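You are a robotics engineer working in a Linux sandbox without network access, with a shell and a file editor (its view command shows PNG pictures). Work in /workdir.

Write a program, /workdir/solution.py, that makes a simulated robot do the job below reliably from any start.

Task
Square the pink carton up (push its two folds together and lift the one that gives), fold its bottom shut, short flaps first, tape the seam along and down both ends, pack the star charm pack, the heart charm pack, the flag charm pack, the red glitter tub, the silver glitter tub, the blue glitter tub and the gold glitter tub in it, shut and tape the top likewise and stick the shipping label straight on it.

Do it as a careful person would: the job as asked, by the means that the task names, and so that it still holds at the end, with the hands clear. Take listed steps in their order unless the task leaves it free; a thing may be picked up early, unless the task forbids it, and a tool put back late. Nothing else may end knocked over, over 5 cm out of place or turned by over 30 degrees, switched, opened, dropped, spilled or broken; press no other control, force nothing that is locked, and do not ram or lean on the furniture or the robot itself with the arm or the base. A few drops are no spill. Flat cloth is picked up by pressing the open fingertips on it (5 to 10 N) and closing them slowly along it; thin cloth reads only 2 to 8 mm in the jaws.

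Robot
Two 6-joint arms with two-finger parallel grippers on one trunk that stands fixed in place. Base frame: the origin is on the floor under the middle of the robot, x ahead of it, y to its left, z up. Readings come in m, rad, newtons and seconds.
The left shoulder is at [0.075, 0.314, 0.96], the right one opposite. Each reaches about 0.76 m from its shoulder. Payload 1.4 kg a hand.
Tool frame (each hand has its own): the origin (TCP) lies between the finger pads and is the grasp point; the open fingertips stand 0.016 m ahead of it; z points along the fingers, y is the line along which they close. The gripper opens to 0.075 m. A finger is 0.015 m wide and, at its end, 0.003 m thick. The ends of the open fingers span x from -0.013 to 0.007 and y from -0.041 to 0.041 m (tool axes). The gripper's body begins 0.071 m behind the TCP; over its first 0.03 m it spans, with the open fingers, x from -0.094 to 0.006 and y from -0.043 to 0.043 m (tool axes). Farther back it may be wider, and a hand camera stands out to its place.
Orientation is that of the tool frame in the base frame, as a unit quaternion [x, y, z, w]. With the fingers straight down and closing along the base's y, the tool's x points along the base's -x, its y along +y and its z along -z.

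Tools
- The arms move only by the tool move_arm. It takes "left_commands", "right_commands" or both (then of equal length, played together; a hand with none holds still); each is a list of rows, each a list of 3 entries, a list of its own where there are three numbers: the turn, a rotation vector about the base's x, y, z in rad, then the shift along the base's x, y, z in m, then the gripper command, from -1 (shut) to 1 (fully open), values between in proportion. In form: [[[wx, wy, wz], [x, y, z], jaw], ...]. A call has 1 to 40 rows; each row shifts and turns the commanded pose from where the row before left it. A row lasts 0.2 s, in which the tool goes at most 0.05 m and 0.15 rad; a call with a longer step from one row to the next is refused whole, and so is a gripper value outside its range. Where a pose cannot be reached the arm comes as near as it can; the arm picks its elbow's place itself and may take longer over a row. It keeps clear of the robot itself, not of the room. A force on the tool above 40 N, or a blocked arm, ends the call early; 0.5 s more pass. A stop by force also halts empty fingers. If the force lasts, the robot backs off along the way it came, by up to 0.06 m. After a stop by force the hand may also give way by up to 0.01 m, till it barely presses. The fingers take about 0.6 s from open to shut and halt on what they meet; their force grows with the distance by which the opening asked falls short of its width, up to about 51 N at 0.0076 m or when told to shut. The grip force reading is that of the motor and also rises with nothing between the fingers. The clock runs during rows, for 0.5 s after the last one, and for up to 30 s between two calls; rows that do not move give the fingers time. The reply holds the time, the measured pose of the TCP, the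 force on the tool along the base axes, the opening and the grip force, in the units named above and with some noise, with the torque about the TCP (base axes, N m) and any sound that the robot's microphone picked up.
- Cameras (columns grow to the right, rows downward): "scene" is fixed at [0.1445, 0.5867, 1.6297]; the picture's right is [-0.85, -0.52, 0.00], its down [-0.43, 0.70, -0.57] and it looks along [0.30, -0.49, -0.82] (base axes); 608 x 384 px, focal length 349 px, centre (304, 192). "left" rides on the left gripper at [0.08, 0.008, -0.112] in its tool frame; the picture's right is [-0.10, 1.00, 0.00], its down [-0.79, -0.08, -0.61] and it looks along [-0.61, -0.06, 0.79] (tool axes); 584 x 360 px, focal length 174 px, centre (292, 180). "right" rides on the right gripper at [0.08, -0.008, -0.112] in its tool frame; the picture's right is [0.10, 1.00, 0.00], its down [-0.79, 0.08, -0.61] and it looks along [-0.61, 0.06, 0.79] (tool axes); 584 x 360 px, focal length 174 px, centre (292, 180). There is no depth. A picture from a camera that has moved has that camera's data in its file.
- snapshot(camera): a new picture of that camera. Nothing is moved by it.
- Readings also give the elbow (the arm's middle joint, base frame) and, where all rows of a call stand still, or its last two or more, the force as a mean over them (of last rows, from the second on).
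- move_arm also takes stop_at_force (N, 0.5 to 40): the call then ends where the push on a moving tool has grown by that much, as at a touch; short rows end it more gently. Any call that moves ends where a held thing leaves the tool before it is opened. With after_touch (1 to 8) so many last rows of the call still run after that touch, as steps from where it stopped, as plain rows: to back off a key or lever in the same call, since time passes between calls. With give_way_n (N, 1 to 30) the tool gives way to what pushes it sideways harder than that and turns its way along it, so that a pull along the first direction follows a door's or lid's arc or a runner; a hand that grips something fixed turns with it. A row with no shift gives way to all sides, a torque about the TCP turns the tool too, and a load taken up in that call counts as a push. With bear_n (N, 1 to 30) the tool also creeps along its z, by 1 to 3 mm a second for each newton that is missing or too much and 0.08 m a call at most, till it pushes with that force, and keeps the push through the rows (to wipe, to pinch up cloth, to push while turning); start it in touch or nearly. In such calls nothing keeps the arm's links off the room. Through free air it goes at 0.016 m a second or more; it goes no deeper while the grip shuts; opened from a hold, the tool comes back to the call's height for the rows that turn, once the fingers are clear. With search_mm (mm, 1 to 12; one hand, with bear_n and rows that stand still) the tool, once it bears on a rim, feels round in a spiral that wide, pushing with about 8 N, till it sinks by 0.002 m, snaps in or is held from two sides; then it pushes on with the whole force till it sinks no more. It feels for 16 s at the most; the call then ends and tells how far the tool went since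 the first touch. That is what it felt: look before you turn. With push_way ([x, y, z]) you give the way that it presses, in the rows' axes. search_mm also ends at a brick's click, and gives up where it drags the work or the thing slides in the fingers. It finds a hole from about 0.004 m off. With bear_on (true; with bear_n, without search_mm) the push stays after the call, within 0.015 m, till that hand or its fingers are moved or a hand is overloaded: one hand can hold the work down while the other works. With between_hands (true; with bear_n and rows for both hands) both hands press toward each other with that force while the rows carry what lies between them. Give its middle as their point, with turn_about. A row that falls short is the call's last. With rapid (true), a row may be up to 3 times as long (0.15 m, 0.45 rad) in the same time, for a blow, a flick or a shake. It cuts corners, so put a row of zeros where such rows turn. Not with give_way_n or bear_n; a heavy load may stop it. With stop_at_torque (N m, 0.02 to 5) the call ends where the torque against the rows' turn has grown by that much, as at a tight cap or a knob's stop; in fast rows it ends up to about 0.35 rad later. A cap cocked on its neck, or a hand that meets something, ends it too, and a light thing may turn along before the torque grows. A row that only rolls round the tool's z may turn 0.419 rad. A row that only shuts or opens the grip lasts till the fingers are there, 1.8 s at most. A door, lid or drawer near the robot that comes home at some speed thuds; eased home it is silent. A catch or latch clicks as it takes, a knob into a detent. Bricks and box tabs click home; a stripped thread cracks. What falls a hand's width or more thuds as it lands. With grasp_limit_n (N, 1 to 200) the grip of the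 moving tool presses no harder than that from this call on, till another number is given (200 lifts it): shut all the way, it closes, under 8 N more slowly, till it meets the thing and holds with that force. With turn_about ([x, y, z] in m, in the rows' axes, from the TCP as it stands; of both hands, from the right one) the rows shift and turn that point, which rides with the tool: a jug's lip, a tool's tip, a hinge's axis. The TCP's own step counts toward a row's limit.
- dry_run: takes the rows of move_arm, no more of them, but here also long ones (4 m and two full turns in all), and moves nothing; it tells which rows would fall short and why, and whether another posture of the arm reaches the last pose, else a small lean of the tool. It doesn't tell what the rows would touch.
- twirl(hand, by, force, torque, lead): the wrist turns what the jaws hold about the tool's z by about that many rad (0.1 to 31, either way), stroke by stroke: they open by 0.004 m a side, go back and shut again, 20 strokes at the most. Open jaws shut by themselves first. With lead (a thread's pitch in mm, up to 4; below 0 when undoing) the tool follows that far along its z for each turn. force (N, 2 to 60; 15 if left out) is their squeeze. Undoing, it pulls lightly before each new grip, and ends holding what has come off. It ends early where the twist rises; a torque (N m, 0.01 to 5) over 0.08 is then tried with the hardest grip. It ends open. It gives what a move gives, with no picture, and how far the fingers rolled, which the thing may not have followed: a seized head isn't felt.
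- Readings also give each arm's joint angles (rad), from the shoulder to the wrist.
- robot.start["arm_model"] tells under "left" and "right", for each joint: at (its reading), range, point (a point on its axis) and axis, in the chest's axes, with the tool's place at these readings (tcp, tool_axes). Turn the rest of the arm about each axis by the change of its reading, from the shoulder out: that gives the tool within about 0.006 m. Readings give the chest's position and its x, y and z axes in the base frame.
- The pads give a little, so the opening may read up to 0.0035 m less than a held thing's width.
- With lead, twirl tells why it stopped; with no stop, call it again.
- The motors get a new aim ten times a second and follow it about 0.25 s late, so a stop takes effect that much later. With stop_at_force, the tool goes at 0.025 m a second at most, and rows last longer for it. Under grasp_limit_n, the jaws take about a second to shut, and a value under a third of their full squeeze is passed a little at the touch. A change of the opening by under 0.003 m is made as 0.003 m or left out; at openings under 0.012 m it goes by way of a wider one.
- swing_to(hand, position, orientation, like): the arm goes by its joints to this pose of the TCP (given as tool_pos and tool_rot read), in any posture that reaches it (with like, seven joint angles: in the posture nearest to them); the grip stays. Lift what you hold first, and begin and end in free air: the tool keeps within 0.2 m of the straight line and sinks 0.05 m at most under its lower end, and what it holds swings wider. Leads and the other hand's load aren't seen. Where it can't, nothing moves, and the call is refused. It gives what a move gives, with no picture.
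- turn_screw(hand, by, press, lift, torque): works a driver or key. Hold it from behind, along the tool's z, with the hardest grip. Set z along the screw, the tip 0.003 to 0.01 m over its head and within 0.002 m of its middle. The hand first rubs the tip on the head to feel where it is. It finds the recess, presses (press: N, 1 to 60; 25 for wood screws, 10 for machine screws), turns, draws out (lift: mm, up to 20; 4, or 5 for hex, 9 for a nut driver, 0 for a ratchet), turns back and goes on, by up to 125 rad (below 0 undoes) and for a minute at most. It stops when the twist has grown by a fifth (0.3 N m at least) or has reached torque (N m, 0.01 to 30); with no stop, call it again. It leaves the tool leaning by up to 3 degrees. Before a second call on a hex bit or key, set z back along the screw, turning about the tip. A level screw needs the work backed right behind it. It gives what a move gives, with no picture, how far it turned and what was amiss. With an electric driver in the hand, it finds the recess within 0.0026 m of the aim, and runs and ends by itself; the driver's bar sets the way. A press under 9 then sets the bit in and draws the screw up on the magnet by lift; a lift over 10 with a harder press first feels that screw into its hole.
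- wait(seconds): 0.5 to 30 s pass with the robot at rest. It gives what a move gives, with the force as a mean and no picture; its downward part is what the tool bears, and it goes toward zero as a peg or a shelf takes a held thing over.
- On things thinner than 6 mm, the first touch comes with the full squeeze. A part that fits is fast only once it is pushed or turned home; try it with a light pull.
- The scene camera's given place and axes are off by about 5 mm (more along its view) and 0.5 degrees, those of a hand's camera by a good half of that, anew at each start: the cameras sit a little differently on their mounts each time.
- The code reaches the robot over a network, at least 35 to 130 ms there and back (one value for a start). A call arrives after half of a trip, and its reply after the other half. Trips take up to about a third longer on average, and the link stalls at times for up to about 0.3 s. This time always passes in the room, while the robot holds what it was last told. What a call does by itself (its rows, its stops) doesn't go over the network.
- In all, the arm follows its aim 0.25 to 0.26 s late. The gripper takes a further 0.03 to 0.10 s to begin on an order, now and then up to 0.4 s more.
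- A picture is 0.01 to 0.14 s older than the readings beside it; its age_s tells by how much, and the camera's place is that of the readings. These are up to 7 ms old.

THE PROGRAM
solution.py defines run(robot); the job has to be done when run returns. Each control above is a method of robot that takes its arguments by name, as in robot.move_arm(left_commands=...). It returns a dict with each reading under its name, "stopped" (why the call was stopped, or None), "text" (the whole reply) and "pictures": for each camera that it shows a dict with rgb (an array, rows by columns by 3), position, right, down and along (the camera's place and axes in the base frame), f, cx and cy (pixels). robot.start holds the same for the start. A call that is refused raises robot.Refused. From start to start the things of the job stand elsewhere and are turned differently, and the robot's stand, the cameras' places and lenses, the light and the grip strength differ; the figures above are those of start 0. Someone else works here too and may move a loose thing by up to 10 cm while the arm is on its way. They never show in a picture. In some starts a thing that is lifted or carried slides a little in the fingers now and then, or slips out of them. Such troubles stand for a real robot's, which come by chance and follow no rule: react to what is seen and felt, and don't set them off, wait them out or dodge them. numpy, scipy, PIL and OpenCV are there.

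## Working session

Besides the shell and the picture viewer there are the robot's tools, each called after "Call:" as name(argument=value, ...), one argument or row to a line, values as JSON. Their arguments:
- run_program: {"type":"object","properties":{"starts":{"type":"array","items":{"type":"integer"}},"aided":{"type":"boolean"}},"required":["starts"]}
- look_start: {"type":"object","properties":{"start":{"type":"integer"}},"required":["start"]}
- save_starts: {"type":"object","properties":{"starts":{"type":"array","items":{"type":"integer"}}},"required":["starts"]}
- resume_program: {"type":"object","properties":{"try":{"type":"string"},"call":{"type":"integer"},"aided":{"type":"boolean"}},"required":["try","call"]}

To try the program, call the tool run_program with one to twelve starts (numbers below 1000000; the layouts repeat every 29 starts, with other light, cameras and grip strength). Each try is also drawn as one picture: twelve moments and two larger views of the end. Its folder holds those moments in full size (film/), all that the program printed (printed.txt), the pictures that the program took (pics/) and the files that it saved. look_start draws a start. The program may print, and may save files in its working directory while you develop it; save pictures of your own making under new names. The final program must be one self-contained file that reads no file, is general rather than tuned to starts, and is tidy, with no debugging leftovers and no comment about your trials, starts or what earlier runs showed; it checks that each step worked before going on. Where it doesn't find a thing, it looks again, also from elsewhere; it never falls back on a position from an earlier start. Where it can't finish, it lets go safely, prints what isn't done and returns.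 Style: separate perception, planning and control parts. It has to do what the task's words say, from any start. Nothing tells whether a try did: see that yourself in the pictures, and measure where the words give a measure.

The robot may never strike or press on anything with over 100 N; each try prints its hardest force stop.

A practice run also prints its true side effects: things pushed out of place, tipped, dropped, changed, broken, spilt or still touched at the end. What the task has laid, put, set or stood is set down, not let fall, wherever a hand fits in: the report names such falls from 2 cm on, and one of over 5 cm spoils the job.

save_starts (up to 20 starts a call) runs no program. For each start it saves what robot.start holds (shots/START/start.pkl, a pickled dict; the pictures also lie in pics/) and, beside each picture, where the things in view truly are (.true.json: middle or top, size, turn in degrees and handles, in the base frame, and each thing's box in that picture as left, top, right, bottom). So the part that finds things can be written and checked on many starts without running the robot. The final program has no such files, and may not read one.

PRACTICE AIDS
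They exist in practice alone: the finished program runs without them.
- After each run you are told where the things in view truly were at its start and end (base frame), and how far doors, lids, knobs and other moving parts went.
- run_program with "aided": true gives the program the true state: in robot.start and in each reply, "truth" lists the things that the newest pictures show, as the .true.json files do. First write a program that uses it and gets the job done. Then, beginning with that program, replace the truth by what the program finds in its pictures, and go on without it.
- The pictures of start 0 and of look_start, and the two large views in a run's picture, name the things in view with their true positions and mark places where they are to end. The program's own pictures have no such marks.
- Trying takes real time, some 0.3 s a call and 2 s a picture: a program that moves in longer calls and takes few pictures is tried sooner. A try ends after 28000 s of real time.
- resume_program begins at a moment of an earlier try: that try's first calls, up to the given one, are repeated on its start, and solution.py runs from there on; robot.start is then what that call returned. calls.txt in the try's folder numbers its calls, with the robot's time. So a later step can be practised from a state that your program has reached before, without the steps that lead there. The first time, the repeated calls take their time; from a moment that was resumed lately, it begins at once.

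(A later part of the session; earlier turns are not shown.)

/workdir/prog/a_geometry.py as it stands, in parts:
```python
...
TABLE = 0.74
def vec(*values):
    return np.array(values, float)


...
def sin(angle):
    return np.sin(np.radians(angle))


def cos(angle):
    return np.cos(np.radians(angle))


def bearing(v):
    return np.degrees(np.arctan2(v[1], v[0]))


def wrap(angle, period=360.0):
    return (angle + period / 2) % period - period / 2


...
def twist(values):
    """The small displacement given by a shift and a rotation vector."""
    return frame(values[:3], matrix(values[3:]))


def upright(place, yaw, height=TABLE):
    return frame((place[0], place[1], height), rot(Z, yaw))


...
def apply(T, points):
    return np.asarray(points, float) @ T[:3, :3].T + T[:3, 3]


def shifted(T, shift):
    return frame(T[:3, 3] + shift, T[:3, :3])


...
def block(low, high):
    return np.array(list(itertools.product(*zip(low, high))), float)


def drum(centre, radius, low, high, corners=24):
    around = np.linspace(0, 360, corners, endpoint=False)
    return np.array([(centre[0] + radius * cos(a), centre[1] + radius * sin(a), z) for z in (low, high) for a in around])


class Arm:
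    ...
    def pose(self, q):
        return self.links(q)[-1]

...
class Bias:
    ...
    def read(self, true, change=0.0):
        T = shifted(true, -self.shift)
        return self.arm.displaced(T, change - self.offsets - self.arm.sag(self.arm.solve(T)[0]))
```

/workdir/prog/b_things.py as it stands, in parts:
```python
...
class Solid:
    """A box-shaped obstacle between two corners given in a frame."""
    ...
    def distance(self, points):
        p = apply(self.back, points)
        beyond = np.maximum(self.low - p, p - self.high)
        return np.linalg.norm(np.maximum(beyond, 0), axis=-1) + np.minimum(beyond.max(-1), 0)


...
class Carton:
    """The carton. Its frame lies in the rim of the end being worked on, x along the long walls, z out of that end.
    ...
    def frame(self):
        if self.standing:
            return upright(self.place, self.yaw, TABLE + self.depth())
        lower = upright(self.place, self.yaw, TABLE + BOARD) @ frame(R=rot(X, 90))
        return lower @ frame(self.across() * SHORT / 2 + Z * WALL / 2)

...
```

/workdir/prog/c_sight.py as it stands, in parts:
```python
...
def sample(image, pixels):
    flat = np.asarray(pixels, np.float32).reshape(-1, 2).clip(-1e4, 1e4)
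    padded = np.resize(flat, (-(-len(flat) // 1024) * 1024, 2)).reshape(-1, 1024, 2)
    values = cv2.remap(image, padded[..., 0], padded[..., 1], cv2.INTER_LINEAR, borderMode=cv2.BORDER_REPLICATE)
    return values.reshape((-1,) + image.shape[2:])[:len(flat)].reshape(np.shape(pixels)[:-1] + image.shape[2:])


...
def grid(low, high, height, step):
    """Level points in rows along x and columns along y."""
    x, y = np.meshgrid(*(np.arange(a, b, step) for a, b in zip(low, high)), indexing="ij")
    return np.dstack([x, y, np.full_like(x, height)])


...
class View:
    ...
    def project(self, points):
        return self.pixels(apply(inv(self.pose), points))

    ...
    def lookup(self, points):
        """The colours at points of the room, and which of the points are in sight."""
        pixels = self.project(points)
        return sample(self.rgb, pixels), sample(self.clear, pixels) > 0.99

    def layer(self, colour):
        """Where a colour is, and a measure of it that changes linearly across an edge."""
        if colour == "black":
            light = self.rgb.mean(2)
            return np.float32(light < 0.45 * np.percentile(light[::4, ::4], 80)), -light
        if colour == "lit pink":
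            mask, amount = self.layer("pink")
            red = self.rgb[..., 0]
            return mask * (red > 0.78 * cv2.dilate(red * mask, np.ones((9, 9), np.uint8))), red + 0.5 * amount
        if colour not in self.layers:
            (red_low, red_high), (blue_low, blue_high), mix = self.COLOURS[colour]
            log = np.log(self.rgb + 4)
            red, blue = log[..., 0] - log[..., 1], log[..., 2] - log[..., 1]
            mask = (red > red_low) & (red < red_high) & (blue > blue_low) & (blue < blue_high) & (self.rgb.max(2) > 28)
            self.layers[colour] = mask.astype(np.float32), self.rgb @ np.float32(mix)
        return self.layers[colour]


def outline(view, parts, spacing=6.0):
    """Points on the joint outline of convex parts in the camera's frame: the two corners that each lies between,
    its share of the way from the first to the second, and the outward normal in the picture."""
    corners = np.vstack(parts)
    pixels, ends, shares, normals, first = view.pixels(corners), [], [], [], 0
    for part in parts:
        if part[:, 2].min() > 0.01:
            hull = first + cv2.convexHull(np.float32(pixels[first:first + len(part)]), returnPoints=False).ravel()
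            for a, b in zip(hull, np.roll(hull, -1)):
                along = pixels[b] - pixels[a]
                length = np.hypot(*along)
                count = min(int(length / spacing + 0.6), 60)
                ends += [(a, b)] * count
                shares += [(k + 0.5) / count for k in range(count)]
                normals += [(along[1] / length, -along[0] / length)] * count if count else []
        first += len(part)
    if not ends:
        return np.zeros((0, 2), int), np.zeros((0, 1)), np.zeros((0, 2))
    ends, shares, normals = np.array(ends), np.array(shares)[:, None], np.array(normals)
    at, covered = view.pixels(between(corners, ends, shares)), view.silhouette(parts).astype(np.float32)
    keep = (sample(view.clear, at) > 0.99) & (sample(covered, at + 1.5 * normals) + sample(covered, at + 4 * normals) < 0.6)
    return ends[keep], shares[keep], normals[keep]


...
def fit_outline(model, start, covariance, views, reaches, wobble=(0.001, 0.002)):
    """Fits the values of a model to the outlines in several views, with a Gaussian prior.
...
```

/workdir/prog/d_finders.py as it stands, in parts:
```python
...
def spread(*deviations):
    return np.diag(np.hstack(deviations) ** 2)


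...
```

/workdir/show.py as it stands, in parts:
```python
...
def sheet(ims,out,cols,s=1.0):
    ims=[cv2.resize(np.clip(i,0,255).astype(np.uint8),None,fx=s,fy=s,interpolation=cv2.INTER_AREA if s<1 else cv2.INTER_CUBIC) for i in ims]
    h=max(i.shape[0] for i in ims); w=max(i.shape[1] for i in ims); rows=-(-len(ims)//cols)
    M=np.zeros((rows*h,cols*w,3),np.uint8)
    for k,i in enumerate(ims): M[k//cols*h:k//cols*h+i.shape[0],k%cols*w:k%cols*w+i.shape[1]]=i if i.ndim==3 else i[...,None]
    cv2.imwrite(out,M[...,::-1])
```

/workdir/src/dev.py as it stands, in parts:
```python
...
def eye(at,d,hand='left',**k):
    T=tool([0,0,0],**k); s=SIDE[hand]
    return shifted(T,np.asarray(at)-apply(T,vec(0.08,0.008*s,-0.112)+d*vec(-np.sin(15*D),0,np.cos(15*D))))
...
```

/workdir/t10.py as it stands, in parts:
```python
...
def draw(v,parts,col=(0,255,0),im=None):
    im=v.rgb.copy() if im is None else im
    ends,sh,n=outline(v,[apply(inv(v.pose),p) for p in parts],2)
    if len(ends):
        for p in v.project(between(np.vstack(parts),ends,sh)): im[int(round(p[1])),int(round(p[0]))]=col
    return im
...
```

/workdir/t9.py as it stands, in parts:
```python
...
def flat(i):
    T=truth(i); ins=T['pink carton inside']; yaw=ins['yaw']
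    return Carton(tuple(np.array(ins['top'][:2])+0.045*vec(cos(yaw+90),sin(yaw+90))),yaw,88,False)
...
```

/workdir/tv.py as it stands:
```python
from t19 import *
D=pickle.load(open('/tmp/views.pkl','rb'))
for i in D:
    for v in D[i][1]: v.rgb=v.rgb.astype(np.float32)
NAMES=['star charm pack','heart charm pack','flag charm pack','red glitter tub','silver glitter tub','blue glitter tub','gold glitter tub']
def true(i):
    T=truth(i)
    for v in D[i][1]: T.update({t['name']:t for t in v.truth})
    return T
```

View /workdir/v/a.png

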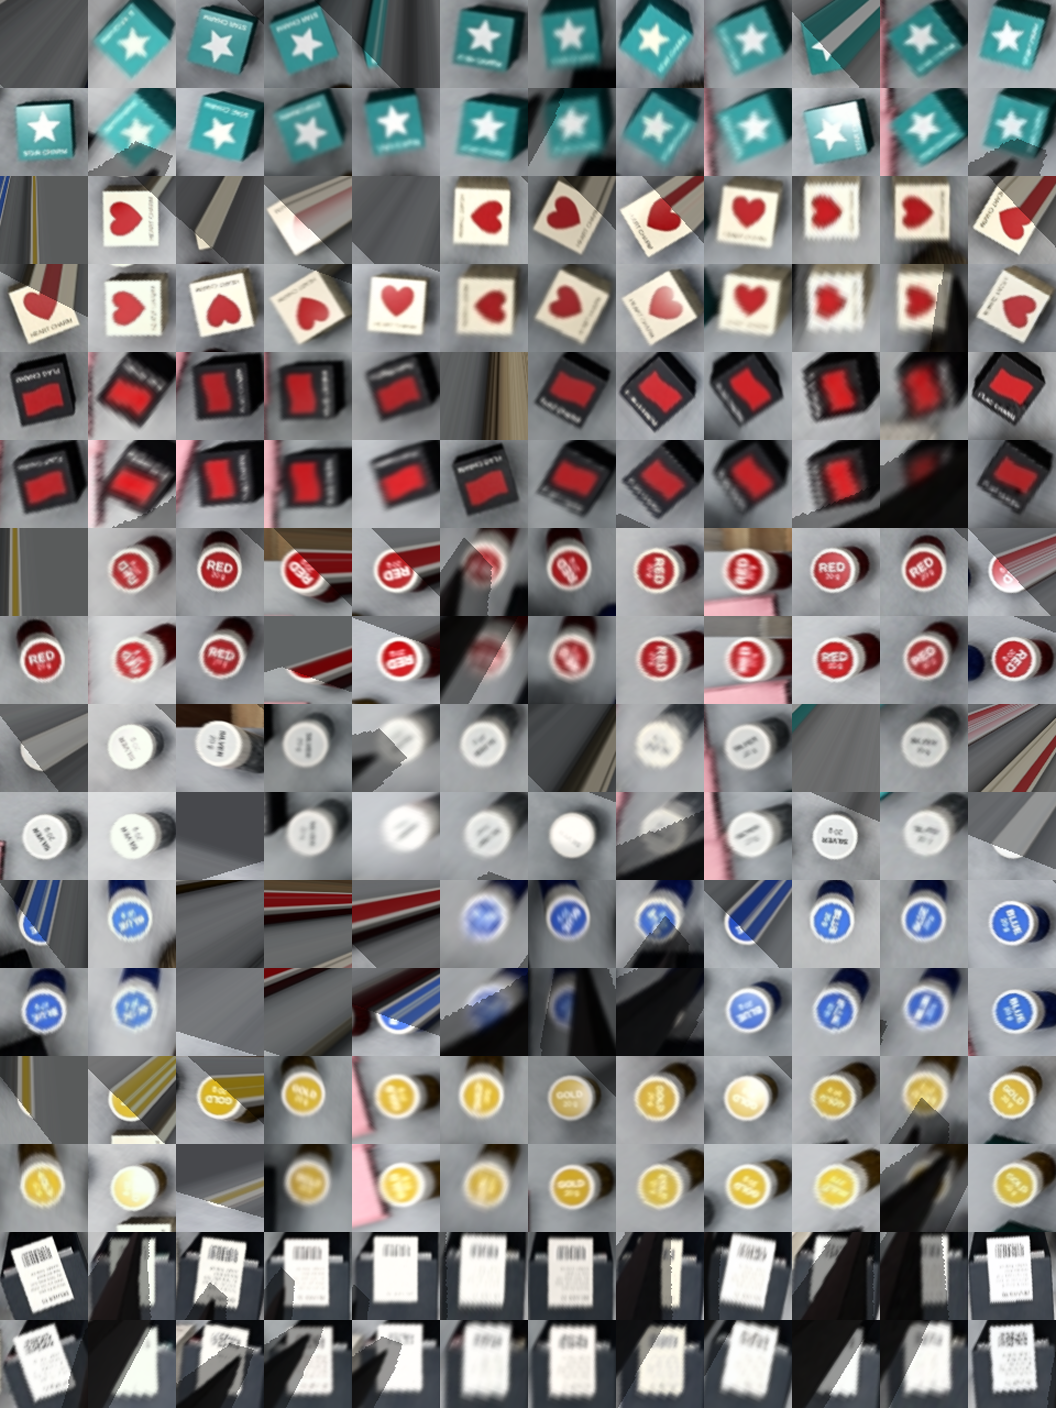

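```bash
cd /workdir; python3 - <<'E'
s=open('/workdir/prog/c_sight.py').read()
s=s.replace('''    def layer(self, colour):''','''    def table_grey(self):
        rgb, seen = self.lookup(grid((0.3, -0.7), (0.75, 0.4), TABLE, 0.01))
        grey = seen & (rgb.min(2) > 0.85 * rgb.max(2)) & (rgb.min(2) > 60)
        return np.median(rgb[grey]) if grey.sum() > 20 else 160.0

    def layer(self, colour):''')
s=s.replace('''def outline(view''','''def ramp(value, low, high):
    return np.clip((value - low) / (high - low), 0, 1)


class Plan:
    """What several views show at one height, seen from straight above, and how much of each colour is where."""

    def __init__(self, views, low, high, height, step):
        self.points, self.step = grid(low, high, height, step), step
        total, weights = np.full(self.points.shape, 1e-6), np.full(self.points.shape[:2], 1e-6)
        for view in views:
            rgb, seen = view.lookup(self.points)
            ray = view.pose[:3, 3] - self.points
            weight = seen * (ray[..., 2].clip(0) / (ray * ray).sum(2)) ** 3
            total += rgb * (weight / view.table_grey())[..., None]
            weights += weight
        self.seen, self.rgb = weights > 0.01, np.float32(total / weights[..., None])
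        log = np.log(self.rgb + 0.03)
        red, blue, light = log[..., 0] - log[..., 1], log[..., 2] - log[..., 1], self.rgb.mean(2)
        around = cv2.medianBlur(np.uint8(100 * light.clip(0.75, 1.2)), 2 * round(0.05 / step) + 1) / 100
        light, tint = light / around, np.hypot(red, blue)
        slopes = [cv2.Sobel(cv2.GaussianBlur(np.log(self.rgb + 0.15), (0, 0), 0.001 / step), -1, *way) / (8 * step)
                  for way in ((1, 0), (0, 1))]
        self.layers = {
            "any": self.seen,
            "edge": ramp(np.linalg.norm(np.dstack(slopes), axis=2), 20, 120),
            "teal": ramp(red, -0.1, -0.3) * ramp(abs(blue), 0.35, 0.2) * ramp(light, 0.3, 0.5),
            "red": ramp(red, 0.25, 0.6) * ramp(abs(blue), 0.6, 0.35) * ramp(self.rgb[..., 0], 0.4, 0.6),
            "blue": ramp(blue, 0.1, 0.3) * ramp(red, -0.05, -0.2) * ramp(self.rgb[..., 2], 0.25, 0.4),
            "yellow": ramp(blue, -0.15, -0.45) * ramp(red, 0.4, 0.28) * ramp(light, 0.6, 0.85),
            "orange": ramp(blue, -0.3, -0.6) * ramp(red, 0.25, 0.4),
            "cream": ramp(blue, -0.03, -0.09) * ramp(tint, 0.45, 0.3) * ramp(light, 0.95, 1.15),
            "white": ramp(tint, 0.3, 0.15) * ramp(light, 1.0, 1.25),
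            "pale": ramp(light, 0.9, 1.2),
            "black": ramp(light, 0.65, 0.4) * ramp(red, 0.7, 0.4),
            "table": ramp(tint, 0.2, 0.12) * ramp(light, 0.45, 0.6) * ramp(light, 1.35, 1.15)}

    def layer(self, name):
        values = 1 - self.layers[name[4:]] if name.startswith("not ") else self.layers[name]
        return np.float32(values * self.seen)

    def match(self, zones, shape, yaws, taken=()):
        """The place and yaw at which rings of given colours fit best, and the score, from 0 to 1.

        A zone is (inner size, outer size, colour); shape(u, v) is the size of the ring that a point lies on.
        """
        span = np.arange(-round(0.065 / self.step), round(0.065 / self.step) + 1) * self.step
        x, y = np.meshgrid(span, span, indexing="ij")
        free = np.ones(self.seen.shape, bool)
        for place in taken:
            free &= np.linalg.norm(self.points[..., :2] - place, axis=2) > 0.033
        scores = []
        for yaw in yaws:
            size, score = shape(x * cos(yaw) + y * sin(yaw), y * cos(yaw) - x * sin(yaw)), free * 1.0
            for inner, outer, colour in zones:
                ring = np.float32(ramp(size, inner - self.step / 2, inner + self.step / 2) *
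                                  ramp(size, outer + self.step / 2, outer - self.step / 2))
                share = cv2.filter2D(self.layer(colour), -1, ring / ring.sum(), borderType=cv2.BORDER_CONSTANT)
                score = score * share.clip(0) ** (1 / len(zones))
            scores.append(score)
        k, row, column = np.unravel_index(np.argmax(scores), np.shape(scores))
        return self.points[row, column, :2], yaws[k], scores[k][row, column]


def outline(view''')
open('/workdir/prog/c_sight.py','w').write(s)
s=open('/workdir/prog/b_things.py').read()
s+='''

def disc(u, v):
    return np.hypot(u, v)


def square(u, v):
    return np.maximum(abs(u), abs(v))


@dataclass(frozen=True)
class Kind:
    """A thing that is known by its top: its height, half its width, and rings (from, to, colour) round its middle."""

    name: str
    height: float
    half: float
    shape: object
    zones: tuple
    symmetry: float = 0.0


def pack(name, ground, emblem):
    zones = (-1, 0.008, emblem), (0.018, 0.0235, ground), (0.0235, 0.0265, "edge"), (0.027, 0.032, "not " + ground)
    return Kind(name + " charm pack", 0.026, 0.025, square, zones, 90.0)


def tub(name, lid):
    zones = (0.009, 0.015, lid), (0.017, 0.02, "pale"), (0.019, 0.022, "edge"), (0.023, 0.028, "not pale")
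    return Kind(name + " glitter tub", 0.036, 0.02, disc, zones + ((0.021, 0.026, "not " + lid),))


GOODS = (pack("star", "teal", "pale"), pack("heart", "cream", "red"), pack("flag", "black", "red"),
         tub("red", "red"), tub("silver", "white"), tub("blue", "blue"), tub("gold", "yellow"))
LABEL = Kind("shipping label", 0.075, 0.045, lambda u, v: np.maximum(abs(u) - 0.015, abs(v)),
             ((-1, 0.022, "pale"), (0.025, 0.029, "white"), (0.0285, 0.0315, "edge"), (0.032, 0.038, "not pale")), 180.0)
ROLL = Kind("tape roll", 0.053, 0.051, disc, ((0.01, 0.027, "blue"), (0.036, 0.048, "orange"), (0.049, 0.053, "edge")))


@dataclass(frozen=True)
class Thing:
    kind: Kind
    place: np.ndarray
    yaw: float = 0.0

    def solid(self):
        half = self.kind.half
        return Solid(upright(self.place, self.yaw), (-half, -half, 0), (half, half, self.kind.height))
'''
open('/workdir/prog/b_things.py','w').write(s)
s=open('/workdir/prog/d_finders.py').read()
s+='''

def find_thing(views, kind, low, high, taken=(), base=TABLE):
    """The best match for a kind of thing within an area, and its score."""
    def yaws(first, last, step):
        return np.arange(first, last, step) if kind.symmetry else [0.0]

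    height, margin = base + kind.height, kind.half + 0.015
    plan = Plan(views, np.subtract(low, margin), np.add(high, margin), height, 0.002)
    place, yaw, _ = plan.match(kind.zones, kind.shape, yaws(-kind.symmetry / 2, kind.symmetry / 2, 9), taken)
    plan = Plan(views, place - margin - 0.025, place + margin + 0.025, height, 0.001)
    place, yaw, score = plan.match(kind.zones, kind.shape, yaws(yaw - 9, yaw + 10, 1.5), taken)
    return Thing(kind, place, yaw), score
'''
open('/workdir/prog/d_finders.py','w').write(s)
E
cat > t21.py <<'E'
from tv import *
ims=[]
for i in STARTS:
    op,V,c=D[i]; T=true(i); t0=time.time(); txt=''
    for kind in GOODS+(LABEL,):
        th,sc=find_thing(V,kind,(0.22,-0.3),(0.8,0.4)); t=T[kind.name]; e=(th.place-t['centre'][:2])*1e3
        txt+=f' | {e[0]:4.0f}{e[1]:4.0f}'+(f'{wrap(th.yaw-t["yaw"]-90,kind.symmetry):4.0f}' if kind.symmetry else '')+f' {sc:.2f}'
        txt+='/%.2f'%find_thing(V,kind,(0.22,-0.3),(0.8,0.4),[th.place+d for d in [(0,0)]+([(.03,0),(-.03,0),(0,.03),(0,-.03)] if kind is LABEL else [])])[1]
    print(f'{i:2d}',txt,round(time.time()-t0,1))
    ims.append(Plan(V,(0.15,-0.85),(0.85,0.45),0.766,0.0025).rgb[::-1,::-1]*150)
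sheet(ims,'v/a.png',3)
E
python3 t21.py
```

```text
 0  |   -1   1   0 0.90/0.40 |    0   0  -1 0.96/0.46 |   -3  -1   2 0.82/0.59 |    0  -2 0.90/0.68 |    0   0 0.95/0.78 |   -1  -1 0.94/0.35 |   -3  -1 0.90/0.50 |   -2  -2  -0 0.99/0.57 11.7
 1  |   -5   0   0 0.84/0.58 |   -1   0  -1 0.82/0.36 |   -9  -2   6 0.73/0.59 |   -3   0 0.80/0.59 |   -2   0 0.93/0.73 |   -5  -2 0.73/0.42 |   -1   0 0.73/0.57 |   -7   0   0 0.97/0.59 11.2
 4  |   -2  -1   0 0.91/0.44 |   -2   1   0 0.90/0.41 |   -5   0  -0 0.80/0.56 |   -3   0 0.92/0.65 |   -2   0 0.89/0.68 |   -3   0 0.93/0.34 |   -2   0 0.91/0.53 |   -5  -1  -0 0.99/0.60 10.2
 6  |   -4  -1   0 0.88/0.53 |   -2  -2   0 0.95/0.38 |  -11  -3   2 0.77/0.61 |   -2  -3 0.94/0.65 |   -4  -1 0.82/0.75 |   -2  -2 0.85/0.44 |   -6  -3 0.91/0.52 |   -6  -3   0 0.98/0.57 10.2
 7  |   -6  -3  -1 0.90/0.38 |   -2   0  -0 0.80/0.40 |   -9   1  -6 0.74/0.60 |   -3   0 0.92/0.61 |   -6  -1 0.75/0.61 |   -2   0 0.96/0.22 |   -3   0 0.92/0.54 |  -10  -2   0 0.98/0.61 10.7
 8  |   -4   0   0 0.83/0.46 |   -3  -1  -1 0.96/0.38 |   -3   1  -0 0.87/0.63 | -154 135 0.65/0.63 |   -5  -1 0.78/0.65 |   -9   0 0.56/0.11 |   -5  -2 0.79/0.53 |   -9  -3  -1 0.92/0.69 11.4
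10  |   -5  -1   0 0.88/0.48 |   -2  -2   1 0.98/0.44 |  -11   3   2 0.89/0.64 |   -4  -2 0.85/0.66 |   -1  -1 0.97/0.67 |   -6  -4 0.85/0.47 |   -3  -1 0.96/0.53 |   -6  -3   0 0.97/0.57 11.1
14  |   -3  -4  -2 0.86/0.53 |   -1  -1  -1 0.85/0.34 |   -8   3   2 0.83/0.59 |   -1  -3 0.90/0.56 |   -5  -1 0.73/0.65 |   -5  -3 0.83/0.38 |   -2  -2 0.92/0.58 |   -6  -3  -1 0.98/0.61 11.6
19  |   -5   0  -1 0.85/0.44 |   -5  -1   0 0.93/0.36 |  -18  -1   4 0.83/0.63 |   -1  -1 0.88/0.59 |   -1   0 0.93/0.85 |   -1  -1 0.77/0.34 |   -2  -1 0.94/0.54 |   -8  -1  -1 0.97/0.62 11.8
20  |   -1   0  -2 0.79/0.37 |  -10  -5  -1 0.78/0.41 |  -13   5   4 0.79/0.61 |   -2  -2 0.90/0.59 |    0  -1 0.95/0.76 |   -3  -3 0.83/0.34 |   -3  -2 0.92/0.54 |   -9  -2   0 0.98/0.62 11.7
24  |   -3   0   0 0.88/0.39 |   -8  -2   0 0.96/0.36 |  -12   4  -7 0.70/0.61 |   -3   0 0.91/0.62 |   -4   0 0.89/0.65 |   -5  -1 0.84/0.34 |   -6   0 0.82/0.55 |   -8   0   0 0.96/0.65 11.7
28  |   -7  -2  -2 0.86/0.42 |   -3   0   0 0.77/0.36 |  -12   3  -2 0.86/0.59 |   -3   0 0.91/0.67 |   -2  -1 0.89/0.64 |   -2  -1 0.91/0.24 |   -3   0 0.93/0.56 |   -9  -4   0 0.98/0.60 11.5
```

View /workdir/v/a.png

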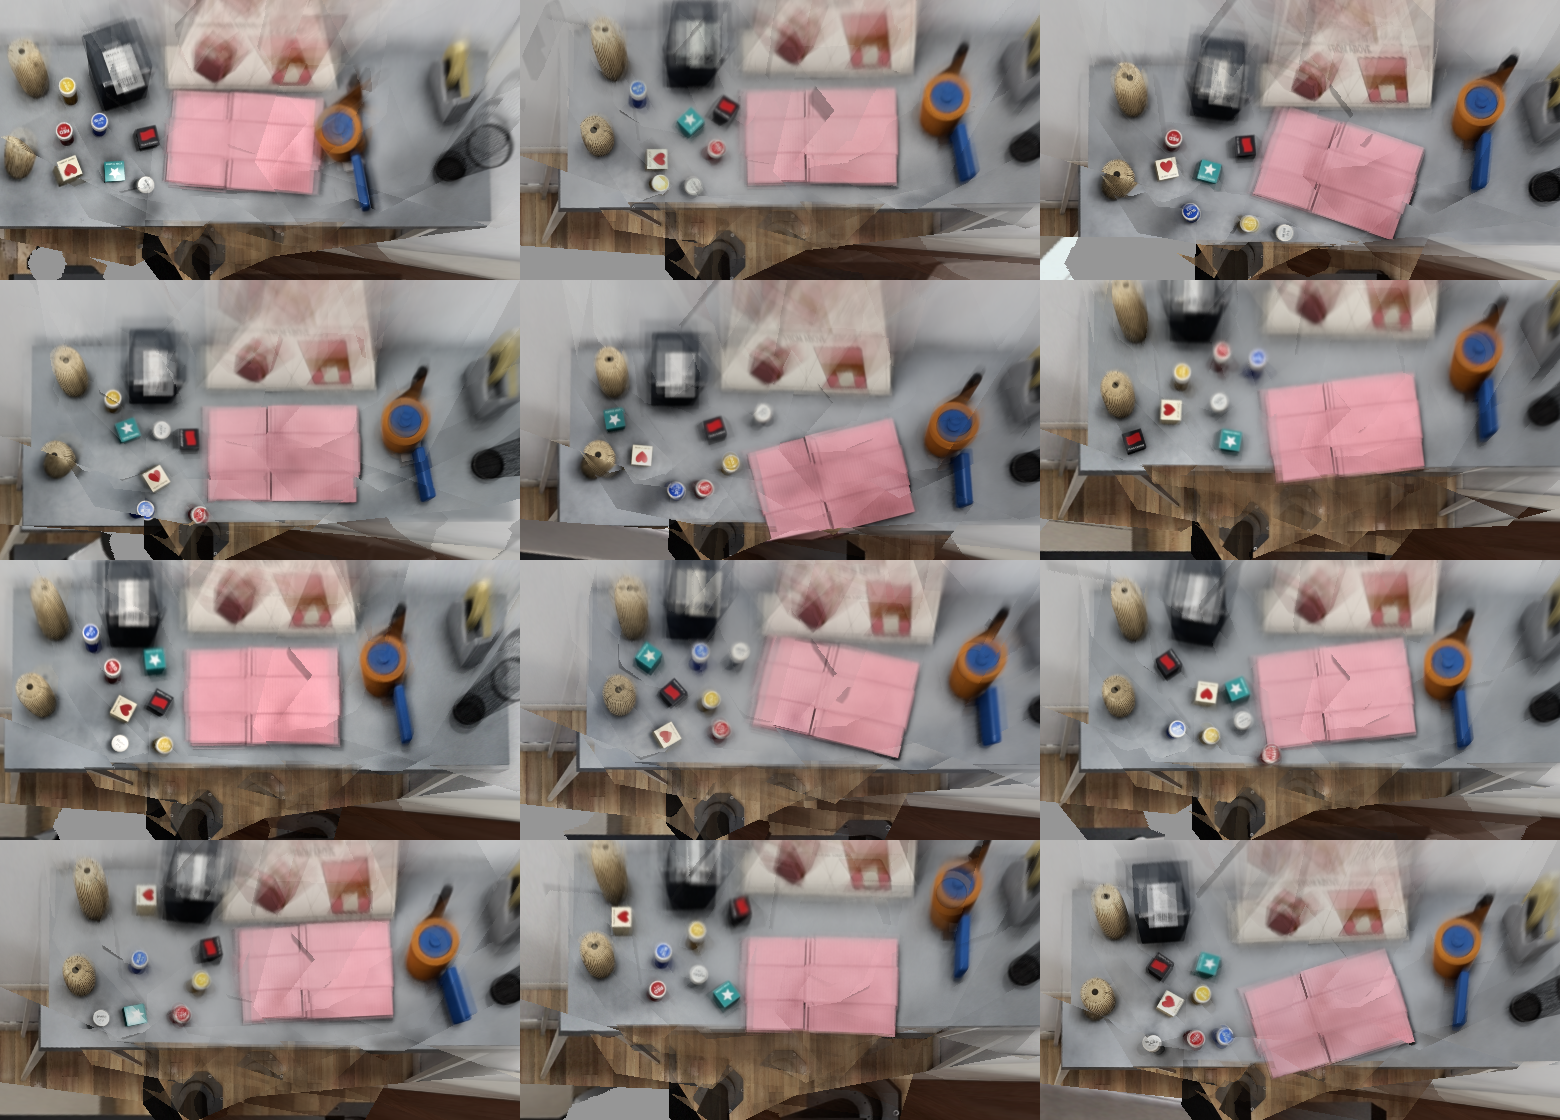

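```bash
cd /workdir; cat src/exp3.py | head -30; grep -n "gunpose" -A22 src/dev.py | head -60; cat > t22.py <<'E'
from tv import *
def parts(g): return {'orange':[drum(g[:2],g[2],g[3],g[4])],'blue':[block((g[5],g[7],g[9]),(g[6],g[8],g[10]))]}
g0=vec(38,11.5,51,-24,24,-153,-35,-28.5,-5.5,-16,16)/1e3; out=[]; ims=[]
for i in STARTS:
    op,V,c=D[i]; T=true(i); t=T['blue tape gun']; f=flat(i)
    G=upright(c.place,c.yaw)@inv(upright(f.place,f.yaw)); P=shifted(G@upright(t['centre'],t['yaw'],0.769),[0.0015,0,0]); vs=[v for v in V if v.camera=='right']
    ft=fit_outline(lambda g:({k:[apply(P,p) for p in ps] for k,ps in parts(g).items()},[v.pose for v in vs]),g0,np.eye(11)*0.004**2,vs,(10,6,4,3))
    print(i,ft.values*1e3,round(ft.agreement,2),ft.count); out.append(ft.values*1e3)
    if i in(6,10,0):
        for v in (vs[1],vs[3],vs[8]): ims.append(draw(v,[apply(P,p) for ps in parts(ft.values).values() for p in ps]))
print(np.mean(out,0)); sheet(ims,'v/a.png',3,0.9)
E
python3 t22.py
```

```text
from exp2 import *
def take_over(g,b,t=-0.07):
    R=PR(b)['left']; top=b.frame()@frame([0,0,0.002]); w=0.062
    g.relax(); P=press2(b.flap('left',90),R,0.058,t+0.025); g.move(left=(P,-5*Z),speed=0.06)
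    H=top@tip([t,0,0],at=(0.007,0),yaw=-55,pitch=36)
    g.move(left=[(shifted(H,0.002*Z),jaw_for(w),-3*Z),(H,-9*Z)],speed=0.03,hold=2); g.log('both')
    g.move(right=shifted(g.aim('right'),[0,-0.04,0.07]),left=(H,-11*Z)); g.correct('left'); g.move(left=(H,-11*Z)); g.look('left'); g.look('right'); g.log('alone')
def fetch(g,b,gam=15):
    g.solids=box_solids(b,0.005,0)
    t=g.truth.get('blue tape gun') or dict(centre=[0.444,-0.576,0.769],yaw=10)
    G=frame(t['centre'],rot(Z,t['yaw']*D)); g.move(right=g.way('right',shifted(G@tool([-0.058,-.017,-.008],pitch=gam),0.07*Z)))
    return take_gun(g,gam)
def seam_path(b,drop=0.05,r=0.010,th0=76,th1=36):
    e=LONG/2+0.002
    P=[(e+r,z,th0-z/drop*8,90) for z in np.linspace(-drop,0,4)]
    P+=[(e+r*np.sin(a*D),r*np.cos(a*D),np.interp(a,[0,90],[th1+5,th0]),a) for a in (68,45,22,0)]
    P+=[(s,r,th1,0) for s in np.linspace(e,-e,9)[1:]]
    P+=[(-e+r*np.sin(a*D),r*np.cos(a*D),th1,a) for a in (-45,-90)]
    return P
def gun_leg(g,b,s,z,th,a=0,F=0):
    top=b.frame()@frame([0,0,0.002]); n=top[:3,:3]@vec(np.sin(a*D),0,np.cos(a*D))
    return gunpose(top,s,z,th)@g.memo['GT'],-F*n
GUN=np.array([(0.038,0.0115,0,0.06),(0.135,-0.045,0,0.036),(0.09,-0.02,0,0.042),(-0.06,-0.017,0,0.02),(-0.1,-0.017,0,0.02),(-0.14,-0.017,0,0.02)])
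def gun_load(g): return np.column_stack([apply(inv(g.memo['GT']),GUN[:,:3]),GUN[:,3]])
def gun_state(g,b):
    t=[x for x in g.now.get('truth') or [] if 'gun' in x['name']]
    if t:
        G=g.pose('right')@inv(g.memo['GT']); print('      gun est',G[:3,3].round(3),'true',t[0]['centre'],t[0]['yaw'],t[0]['tilt'],'roller',(apply(inv(b.frame()),apply(G,ROLLER))*1e3).round(0))
87:def gunpose(B,s,z,th):
88-    R=B[:3,:3]@rot(Y,th*D)@rot(X,90*D)
89-    return frame(apply(B,[s,0,z])-R@ROLLER,R)
90-def take_gun(g,gam=15,at=-0.058):
91-    t=g.truth.get('blue tape gun') or dict(centre=[0.444,-0.576,0.769],yaw=10)
92-    G=frame(t['centre'],rot(Z,t['yaw']*D)); GT=tool([at,-.017,-.008],pitch=gam); T=G@GT
93-    g.move(right=[(shifted(T,[0,0,0.07]),1)]); g.move(right=T,speed=0.1,hold=1); g.move(right=-1,hold=4)
94-    GT=inv(G)@g.pose('right'); GT[1,3]=-0.017
95-    h=g.hands['right']; h.weight=3.6; h.balance=apply(inv(GT),[0.03,0,0]); h.point=apply(inv(GT),ROLLER)
96-    g.memo['GT']=GT; g.memo['G']=G
97-    g.move(right=shifted(T,[0,0,0.14]),speed=0.15)
98-    return GT
0 [ 33.2  11.1  52.4 -24.0  24.9 -153.4 -27.7 -22.8  -4.8 -13.0  16.2] 0.62 381
1 [ 34.6  12.3  51.4 -25.5  25.0 -152.8 -26.0 -24.1  -6.0 -13.5  15.1] 0.68 297
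4 [ 31.8  10.2  52.1 -26.7  23.5 -155.5 -29.9 -24.5  -6.7 -15.9  14.0] 0.7 304
6 [ 34.0  11.7  52.9 -24.5  24.4 -153.1 -26.9 -23.6  -5.4 -13.3  15.9] 0.66 334
7 [ 37.4  12.3  52.9 -25.3  24.1 -149.8 -31.0 -22.6  -7.2 -15.5  16.5] 0.7 276
8 [ 32.8  12.3  51.4 -25.4  23.9 -154.0 -28.8 -22.8  -4.8 -13.3  15.1] 0.68 201
10 [ 35.8  11.5  52.8 -25.3  23.4 -153.2 -27.0 -24.3  -6.6 -13.7  16.1] 0.67 300Traceback (most recent call last):
  File "/workdir/t22.py", line 5, in <module>
    op,V,c=D[i]; T=true(i); t=T['blue tape gun']; f=flat(i)
                              ~^^^^^^^^^^^^^^^^^
KeyError: 'blue tape gun'
```

View /workdir/v/a.png

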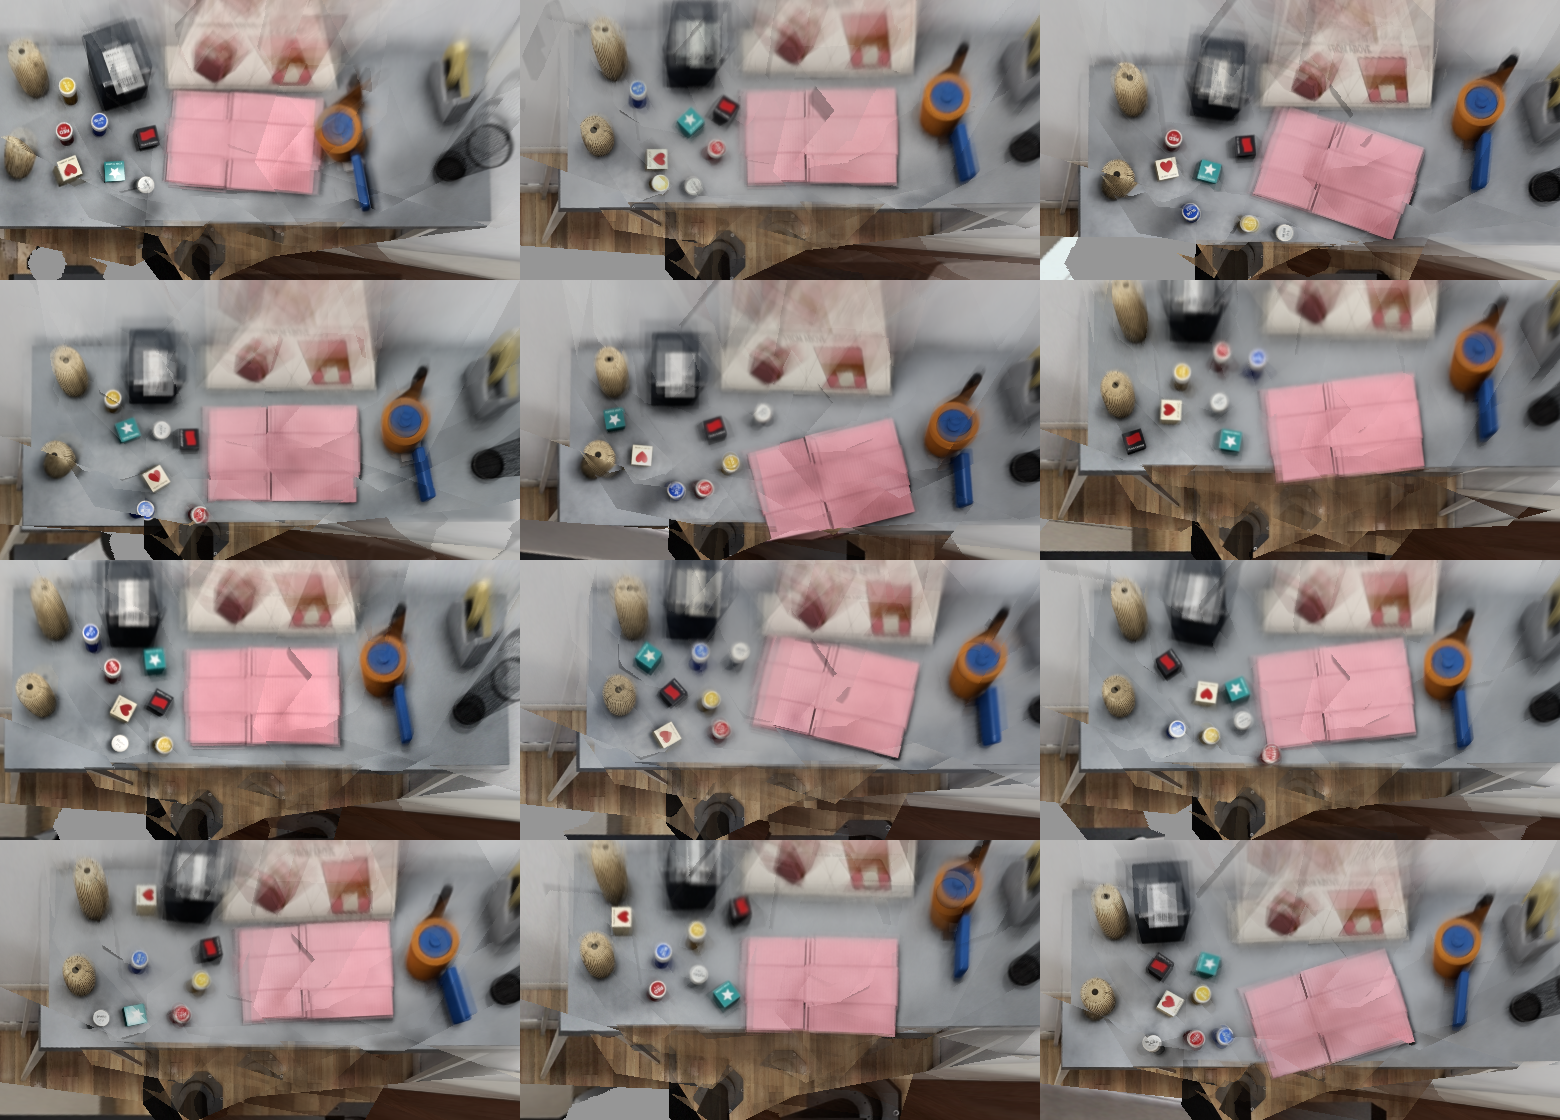

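```bash
cd /workdir; rm v/a.png; sed -i 's/^for i in STARTS:/for i in (0,6,10):/; s/sheet(ims,.v\/a.png.,3,0.9)/sheet([m[:200,:330] for m in ims[3:]],"v\/a.png",3,1.4)/' t22.py; python3 t22.py | tail -1
```

```text
[ 34.3  11.4  52.7 -24.6  24.2 -153.2 -27.2 -23.6  -5.6 -13.3  16.1]
```

View /workdir/v/a.png

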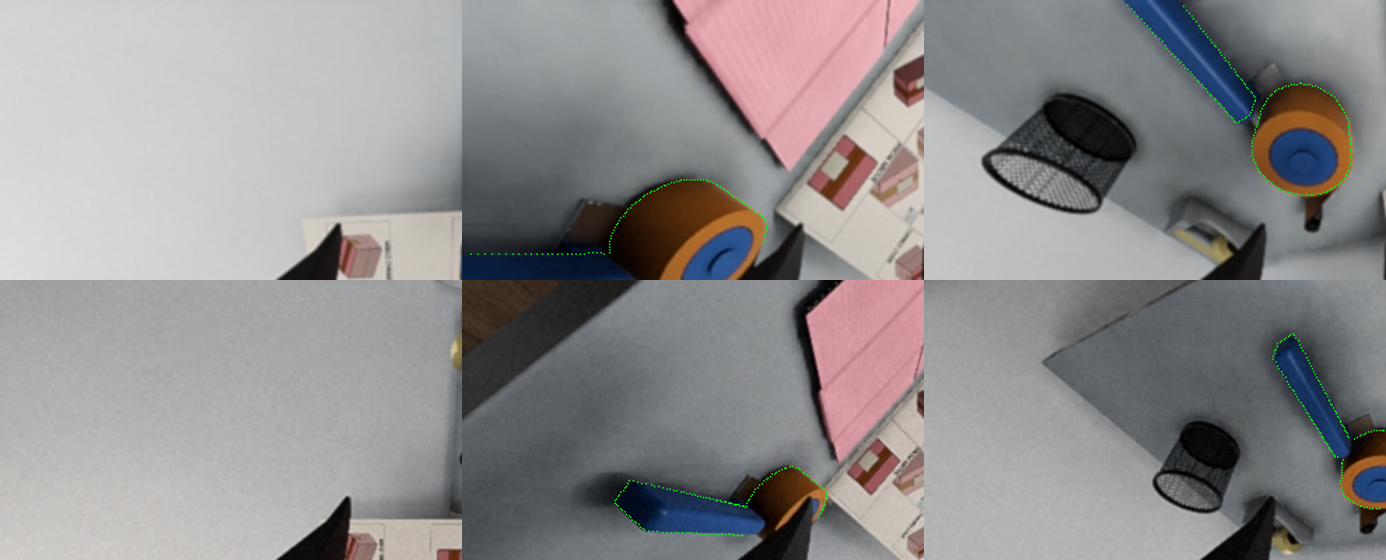

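```bash
cd /workdir; python3 - <<'E'
s=open('/workdir/prog/b_things.py').read()
s=s.replace('''pack("flag", "black", "red")''','''pack("flag", "charcoal", "red")''')
s+='''

class Gun:
    """The tape gun in its own frame: x from the handle toward the roller, z along the roll's axis, up as it lies."""

    HEIGHT, WEIGHT, WIDTH = TABLE + 0.029, 3.6, 0.023
    HUB, ROLLER, BALANCE, HANDLE_Y = vec(0.036, 0.0115, 0), vec(0.1435, -0.0525, 0), vec(0.03, 0, 0), -0.017
    BALLS = np.array([(0.036, 0.0115, 0, 0.058), (0.135, -0.045, 0, 0.034), (0.09, -0.02, 0, 0.04),
                      *[(x, -0.017, 0, 0.02) for x in (-0.05, -0.08, -0.11, -0.14)]])
    ROLL = drum(HUB, 0.052, -0.0245, 0.0245)
    HANDLE = np.vstack([block((-0.153, -0.017 - y, -z), (-0.028, -0.017 + y, z)) for y, z in ((0.011, 0.01), (0.005, 0.016))])

    @classmethod
    def parts(cls, G):
        return {"orange": [apply(G, cls.ROLL)], "blue": [apply(G, cls.HANDLE)]}

    @classmethod
    def spheres(cls, G):
        return np.column_stack([apply(G, cls.BALLS[:, :3]), cls.BALLS[:, 3]])

    @staticmethod
    def solids(G):
        return [Solid(G, (-0.016, -0.04, -0.029), (0.088, 0.063, 0.029)), Solid(G, (0.08, -0.063, -0.029), (0.154, 0, 0.029)),
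                Solid(G, (-0.153, -0.029, -0.029), (0.0, -0.005, 0.017))]
'''
open('/workdir/prog/b_things.py','w').write(s)
s=open('/workdir/prog/c_sight.py').read()
s=s.replace('''            "black": ramp(light, 0.65, 0.4) * ramp(red, 0.7, 0.4),
''','''            "charcoal": ramp(light, 0.9, 0.6) * ramp(light, 0.1, 0.22) * ramp(red, 0.7, 0.4),
''')
s=s.replace('''self.seen, self.rgb = weights > 0.01,''','''self.seen, self.rgb = weights > 0.002,''')
open('/workdir/prog/c_sight.py','w').write(s)
s=open('/workdir/prog/d_finders.py').read()
s+='''

def search_carton(views, guess, span, turn):
    """The place and yaw, roughly, at which the carton's shape covers the most pink and the least else."""
    masks = []
    for view in views:
        pink = view.layer("pink")[0] * view.clear
        masks.append(cv2.resize(2 * pink - view.clear, None, fx=0.25, fy=0.25, interpolation=cv2.INTER_AREA) / (pink.sum() + 500))
    best = -np.inf, guess
    for yaw in guess.yaw + np.arange(-turn, turn + 1, 7.5):
        corners = np.vstack(replace(guess, yaw=yaw).parts())
        for shift in grid((-span, -span), (span + 0.001, span + 0.001), 0.0, 0.02).reshape(-1, 3):
            score = 0
            for view, mask in zip(views, masks):
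                hull = cv2.convexHull((view.project(corners + shift).clip(-2e4, 2e4) * 4).astype(np.int32))
                score += mask[cv2.fillConvexPoly(np.zeros(mask.shape, np.uint8), hull, 1, shift=4) > 0].sum()
            if score > best[0]:
                best = score, replace(guess, place=guess.place + shift[:2], yaw=yaw)
    return best[1]


def fit_carton(views, guess, lean=6.0, flaps=15.0):
    """The carton that fits the pink outline best; lean and flaps tell how far those may be from the guess."""
    def carton(x):
        return replace(guess, place=x[:2], yaw=np.degrees(x[2]), lean=np.degrees(x[3]), flaps=tuple(np.degrees(x[4:])))

    start = np.r_[guess.place, np.radians([guess.yaw, guess.lean, *guess.flaps])]
    prior = spread(0.02, 0.02, np.radians([8, lean, *np.broadcast_to(flaps, 4)]) + 1e-4)
    poses = [view.pose for view in views]
    fit = fit_outline(lambda x: ({"pink": carton(x).parts()}, poses), start, prior, views, (20, 14, 9, 6, 4, 3), (0.0015, 0.004))
    return carton(fit.values), fit


def fit_gun(views, guess, held=False):
    """The gun's pose, from the outlines of its roll and handle; lying on the table it has but three freedoms."""
    prior = spread(0.008, 0.004, 0.008, 0.03, 0.12, 0.03) if held else spread(0.012, 0.012, 1e-4, 1e-4, 1e-4, 0.12)
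    poses = [view.pose for view in views]
    fit = fit_outline(lambda x: (Gun.parts(guess @ twist(x)), poses), np.zeros(6), prior, views, (14, 9, 6, 4, 3))
    return guess @ twist(fit.values), fit


def find_gun(views, low, high):
    """The pose of the gun lying anywhere in an area, and the score of the match."""
    roll, score = find_thing(views, ROLL, low, high)
    plan = Plan(views, roll.place - 0.22, roll.place + 0.22, Gun.HEIGHT + 0.01, 0.003)
    handle = np.array([(x, Gun.HANDLE_Y, 0) for x in np.linspace(-0.14, -0.04, 12)])
    poses = [upright(roll.place, yaw, Gun.HEIGHT) @ frame(-Gun.HUB) for yaw in range(-180, 180, 2)]
    pixels = (np.array([apply(G, handle)[:, :2] for G in poses]) - plan.points[0, 0, :2]) / plan.step
    blue = sample(cv2.GaussianBlur(plan.layer("blue"), (0, 0), 2), pixels[..., ::-1]).mean(1)
    return fit_gun(views, poses[blue.argmax()])[0], min(score, 2 * blue.max())


def survey_table(views, known):
    """The x of the table's front edge, and boxes round all that stands on it besides the known solids."""
    plan = Plan(views, (0.17, -0.95), (0.9, 0.6), TABLE, 0.004)
    bare = cv2.blur(plan.layer("table"), (3, 3)) > 0.6
    step = np.diff(cv2.blur(np.float32(bare[:, 70:-70].mean(1)), (1, 3)).ravel())
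    front = plan.points[step.argmax(), 0, 0] + plan.step / 2
    taken = ~bare & plan.seen & (plan.points[..., 0] > front + 0.02) & (plan.points[..., 0] < front + 0.43)
    for solid in known:
        top = solid.corners()[:, 2].max() - TABLE
        taken &= solid.distance(plan.points) > 0.012 + 0.7 * top
    taken = cv2.morphologyEx(cv2.morphologyEx(np.uint8(taken), cv2.MORPH_CLOSE, np.ones((3, 3))), cv2.MORPH_OPEN, np.ones((5, 5)))
    count, labels = cv2.connectedComponents(taken)
    blobs = [plan.points[labels == label] for label in range(1, count)]
    return front, [Solid(frame(), blob.min(0), blob.max(0) + 0.09 * Z) for blob in blobs if len(blob) > 80]
'''
open('/workdir/prog/d_finders.py','w').write(s)
E
cat > t23.py <<'E'
from tv import *
ims=[]
for i in STARTS:
    op,V,c=D[i]; T=true(i); t0=time.time(); f=flat(i)
    g=search_carton(V[:1],Carton(vec(0.45,-0.18),-90,88,False),0.16,22.5); g2,ft=fit_carton(V[:1],g,0,0)
    G,sc=find_gun(V,(0.3,-0.8),(0.75,-0.25)); t=T.get('blue tape gun')
    fl,s2=find_thing(V,GOODS[2],(0.22,-0.3),(0.8,0.4))
    known=[c.solid()]+Gun.solids(G)+[Thing(k,np.array(T[k.name]['centre'][:2]),T[k.name]['yaw']).solid() for k in GOODS]
    front,S=survey_table(V,known)
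    print(i,(g.place-f.place)*1e3,round(g.yaw-f.yaw),(g2.place-f.place)*1e3,round(ft.agreement,2),'gun',round(sc,2),G[:2,3]*1e3,round(bearing(G[:,0])),t and ((G[:2,3]-t['centre'][:2])*1e3,round(bearing(G[:,0])-t['yaw'],1)),'flag',(fl.place-T[GOODS[2].name]['centre'][:2])*1e3,round(s2,2),'front %.3f'%front,'leaflet %.3f'%(T['carton leaflet']['centre'][0]-0.06-front) if 'carton leaflet' in T else '',round(time.time()-t0,1))
    p=Plan(V,(0.15,-0.95),(0.9,0.6),0.74,0.004); im=np.ascontiguousarray(p.rgb*150)
    for s in S: cv2.rectangle(im,*[tuple(int(x) for x in ((q[:2]-[0.15,-0.95])/0.004)[::-1]) for q in (s.low,s.high)],(0,255,0))
    im[int((front-.15)/.004)]=(255,0,0); ims.append(im[::-1,::-1])
sheet(ims,'v/a.png',3)
E
rm v/a.png; python3 t23.py
```

```text
0 [ 15.2 -10.1] -2 [  0.9   0.6] 1.0 gun 0.74 [470.5 -424.0] 10 (array([ -0.5,   0.0]), np.float64(-0.8)) flag [ -1.0  -1.0] 0.83 front 0.288 leaflet 0.366 2.0
1 [  5.0  -5.0] 0 [  2.5  -0.3] 0.91 gun 0.8 [544.2 -623.4] 11 (array([  0.2,   2.6]), np.float64(0.6)) flag [ -7.0  -1.0] 0.8 front 0.336  1.9
4 [ -6.5   9.7] 4 [ -1.7   2.0] 0.85 gun 0.85 [528.6 -645.8] -7 (array([ -5.4,   1.2]), np.float64(-0.9)) flag [ -4.0   0.0] 0.79 front 0.236  1.9
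6 [  5.0   5.0] 0 [ -3.9   7.2] 1.0 gun 0.85 [443.6 -575.8] 10 (array([ -0.4,   0.2]), np.float64(0.1)) flag [ -4.0 -10.0] 0.72 front 0.236 leaflet 0.368 2.1
7 [ -6.5   3.4] 0 [  4.1   1.3] 0.87 gun 0.87 [431.6 -632.7] 4 (array([ -6.4,   0.3]), np.float64(-0.4)) flag [ -6.0   0.0] 0.77 front 0.236 leaflet 0.364 2.0
8 [  5.3   3.5] 0 [  4.5   6.2] 0.95 gun 0.73 [608.3 -645.2] 3 (array([ -2.7,   1.8]), np.float64(-0.5)) flag [ -1.0   1.0] 0.84 front 0.408  2.0
10 [  5.0  -5.0] 0 [ -0.1   1.9] 0.84 gun 0.84 [542.3 -525.7] 10 (array([ -1.7,   0.3]), np.float64(-0.3)) flag [ -3.0  -1.0] 0.84 front 0.336  1.9
14 [  2.2  12.1] -2 [  0.3   0.0] 0.95 gun 0.77 [536.4 -698.9] 4 None flag [ -2.0  -3.0] 0.82 front 0.332  2.0
19 [  8.3  -0.5] 0 [ -1.9   1.4] 0.98 gun 0.84 [532.2 -578.3] 6 (array([  0.2,   0.7]), np.float64(0.5)) flag [ -5.0  -2.0] 0.86 front 0.332  2.0
20 [ -5.9  12.6] -3 [ -0.4   1.7] 0.96 gun 0.8 [533.1 -644.2] 16 (array([ -3.9,  -1.2]), np.float64(0.5)) flag [ -6.0  -1.0] 0.82 front 0.336  2.1
24 [-14.0  14.6] 2 [ -2.7   1.7] 0.98 gun 0.68 [666.7 -642.8] -3 (array([ -1.3,   2.2]), np.float64(-0.2)) flag [ -9.0   1.0] 0.81 front 0.388  1.8
28 [  9.0   1.8] -2 [  4.2   0.3] 0.99 gun 0.88 [535.2 -593.8] -6 (array([ -2.8,   1.2]), np.float64(0.1)) flag [ -6.0  -2.0] 0.83 front 0.288  1.8
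```

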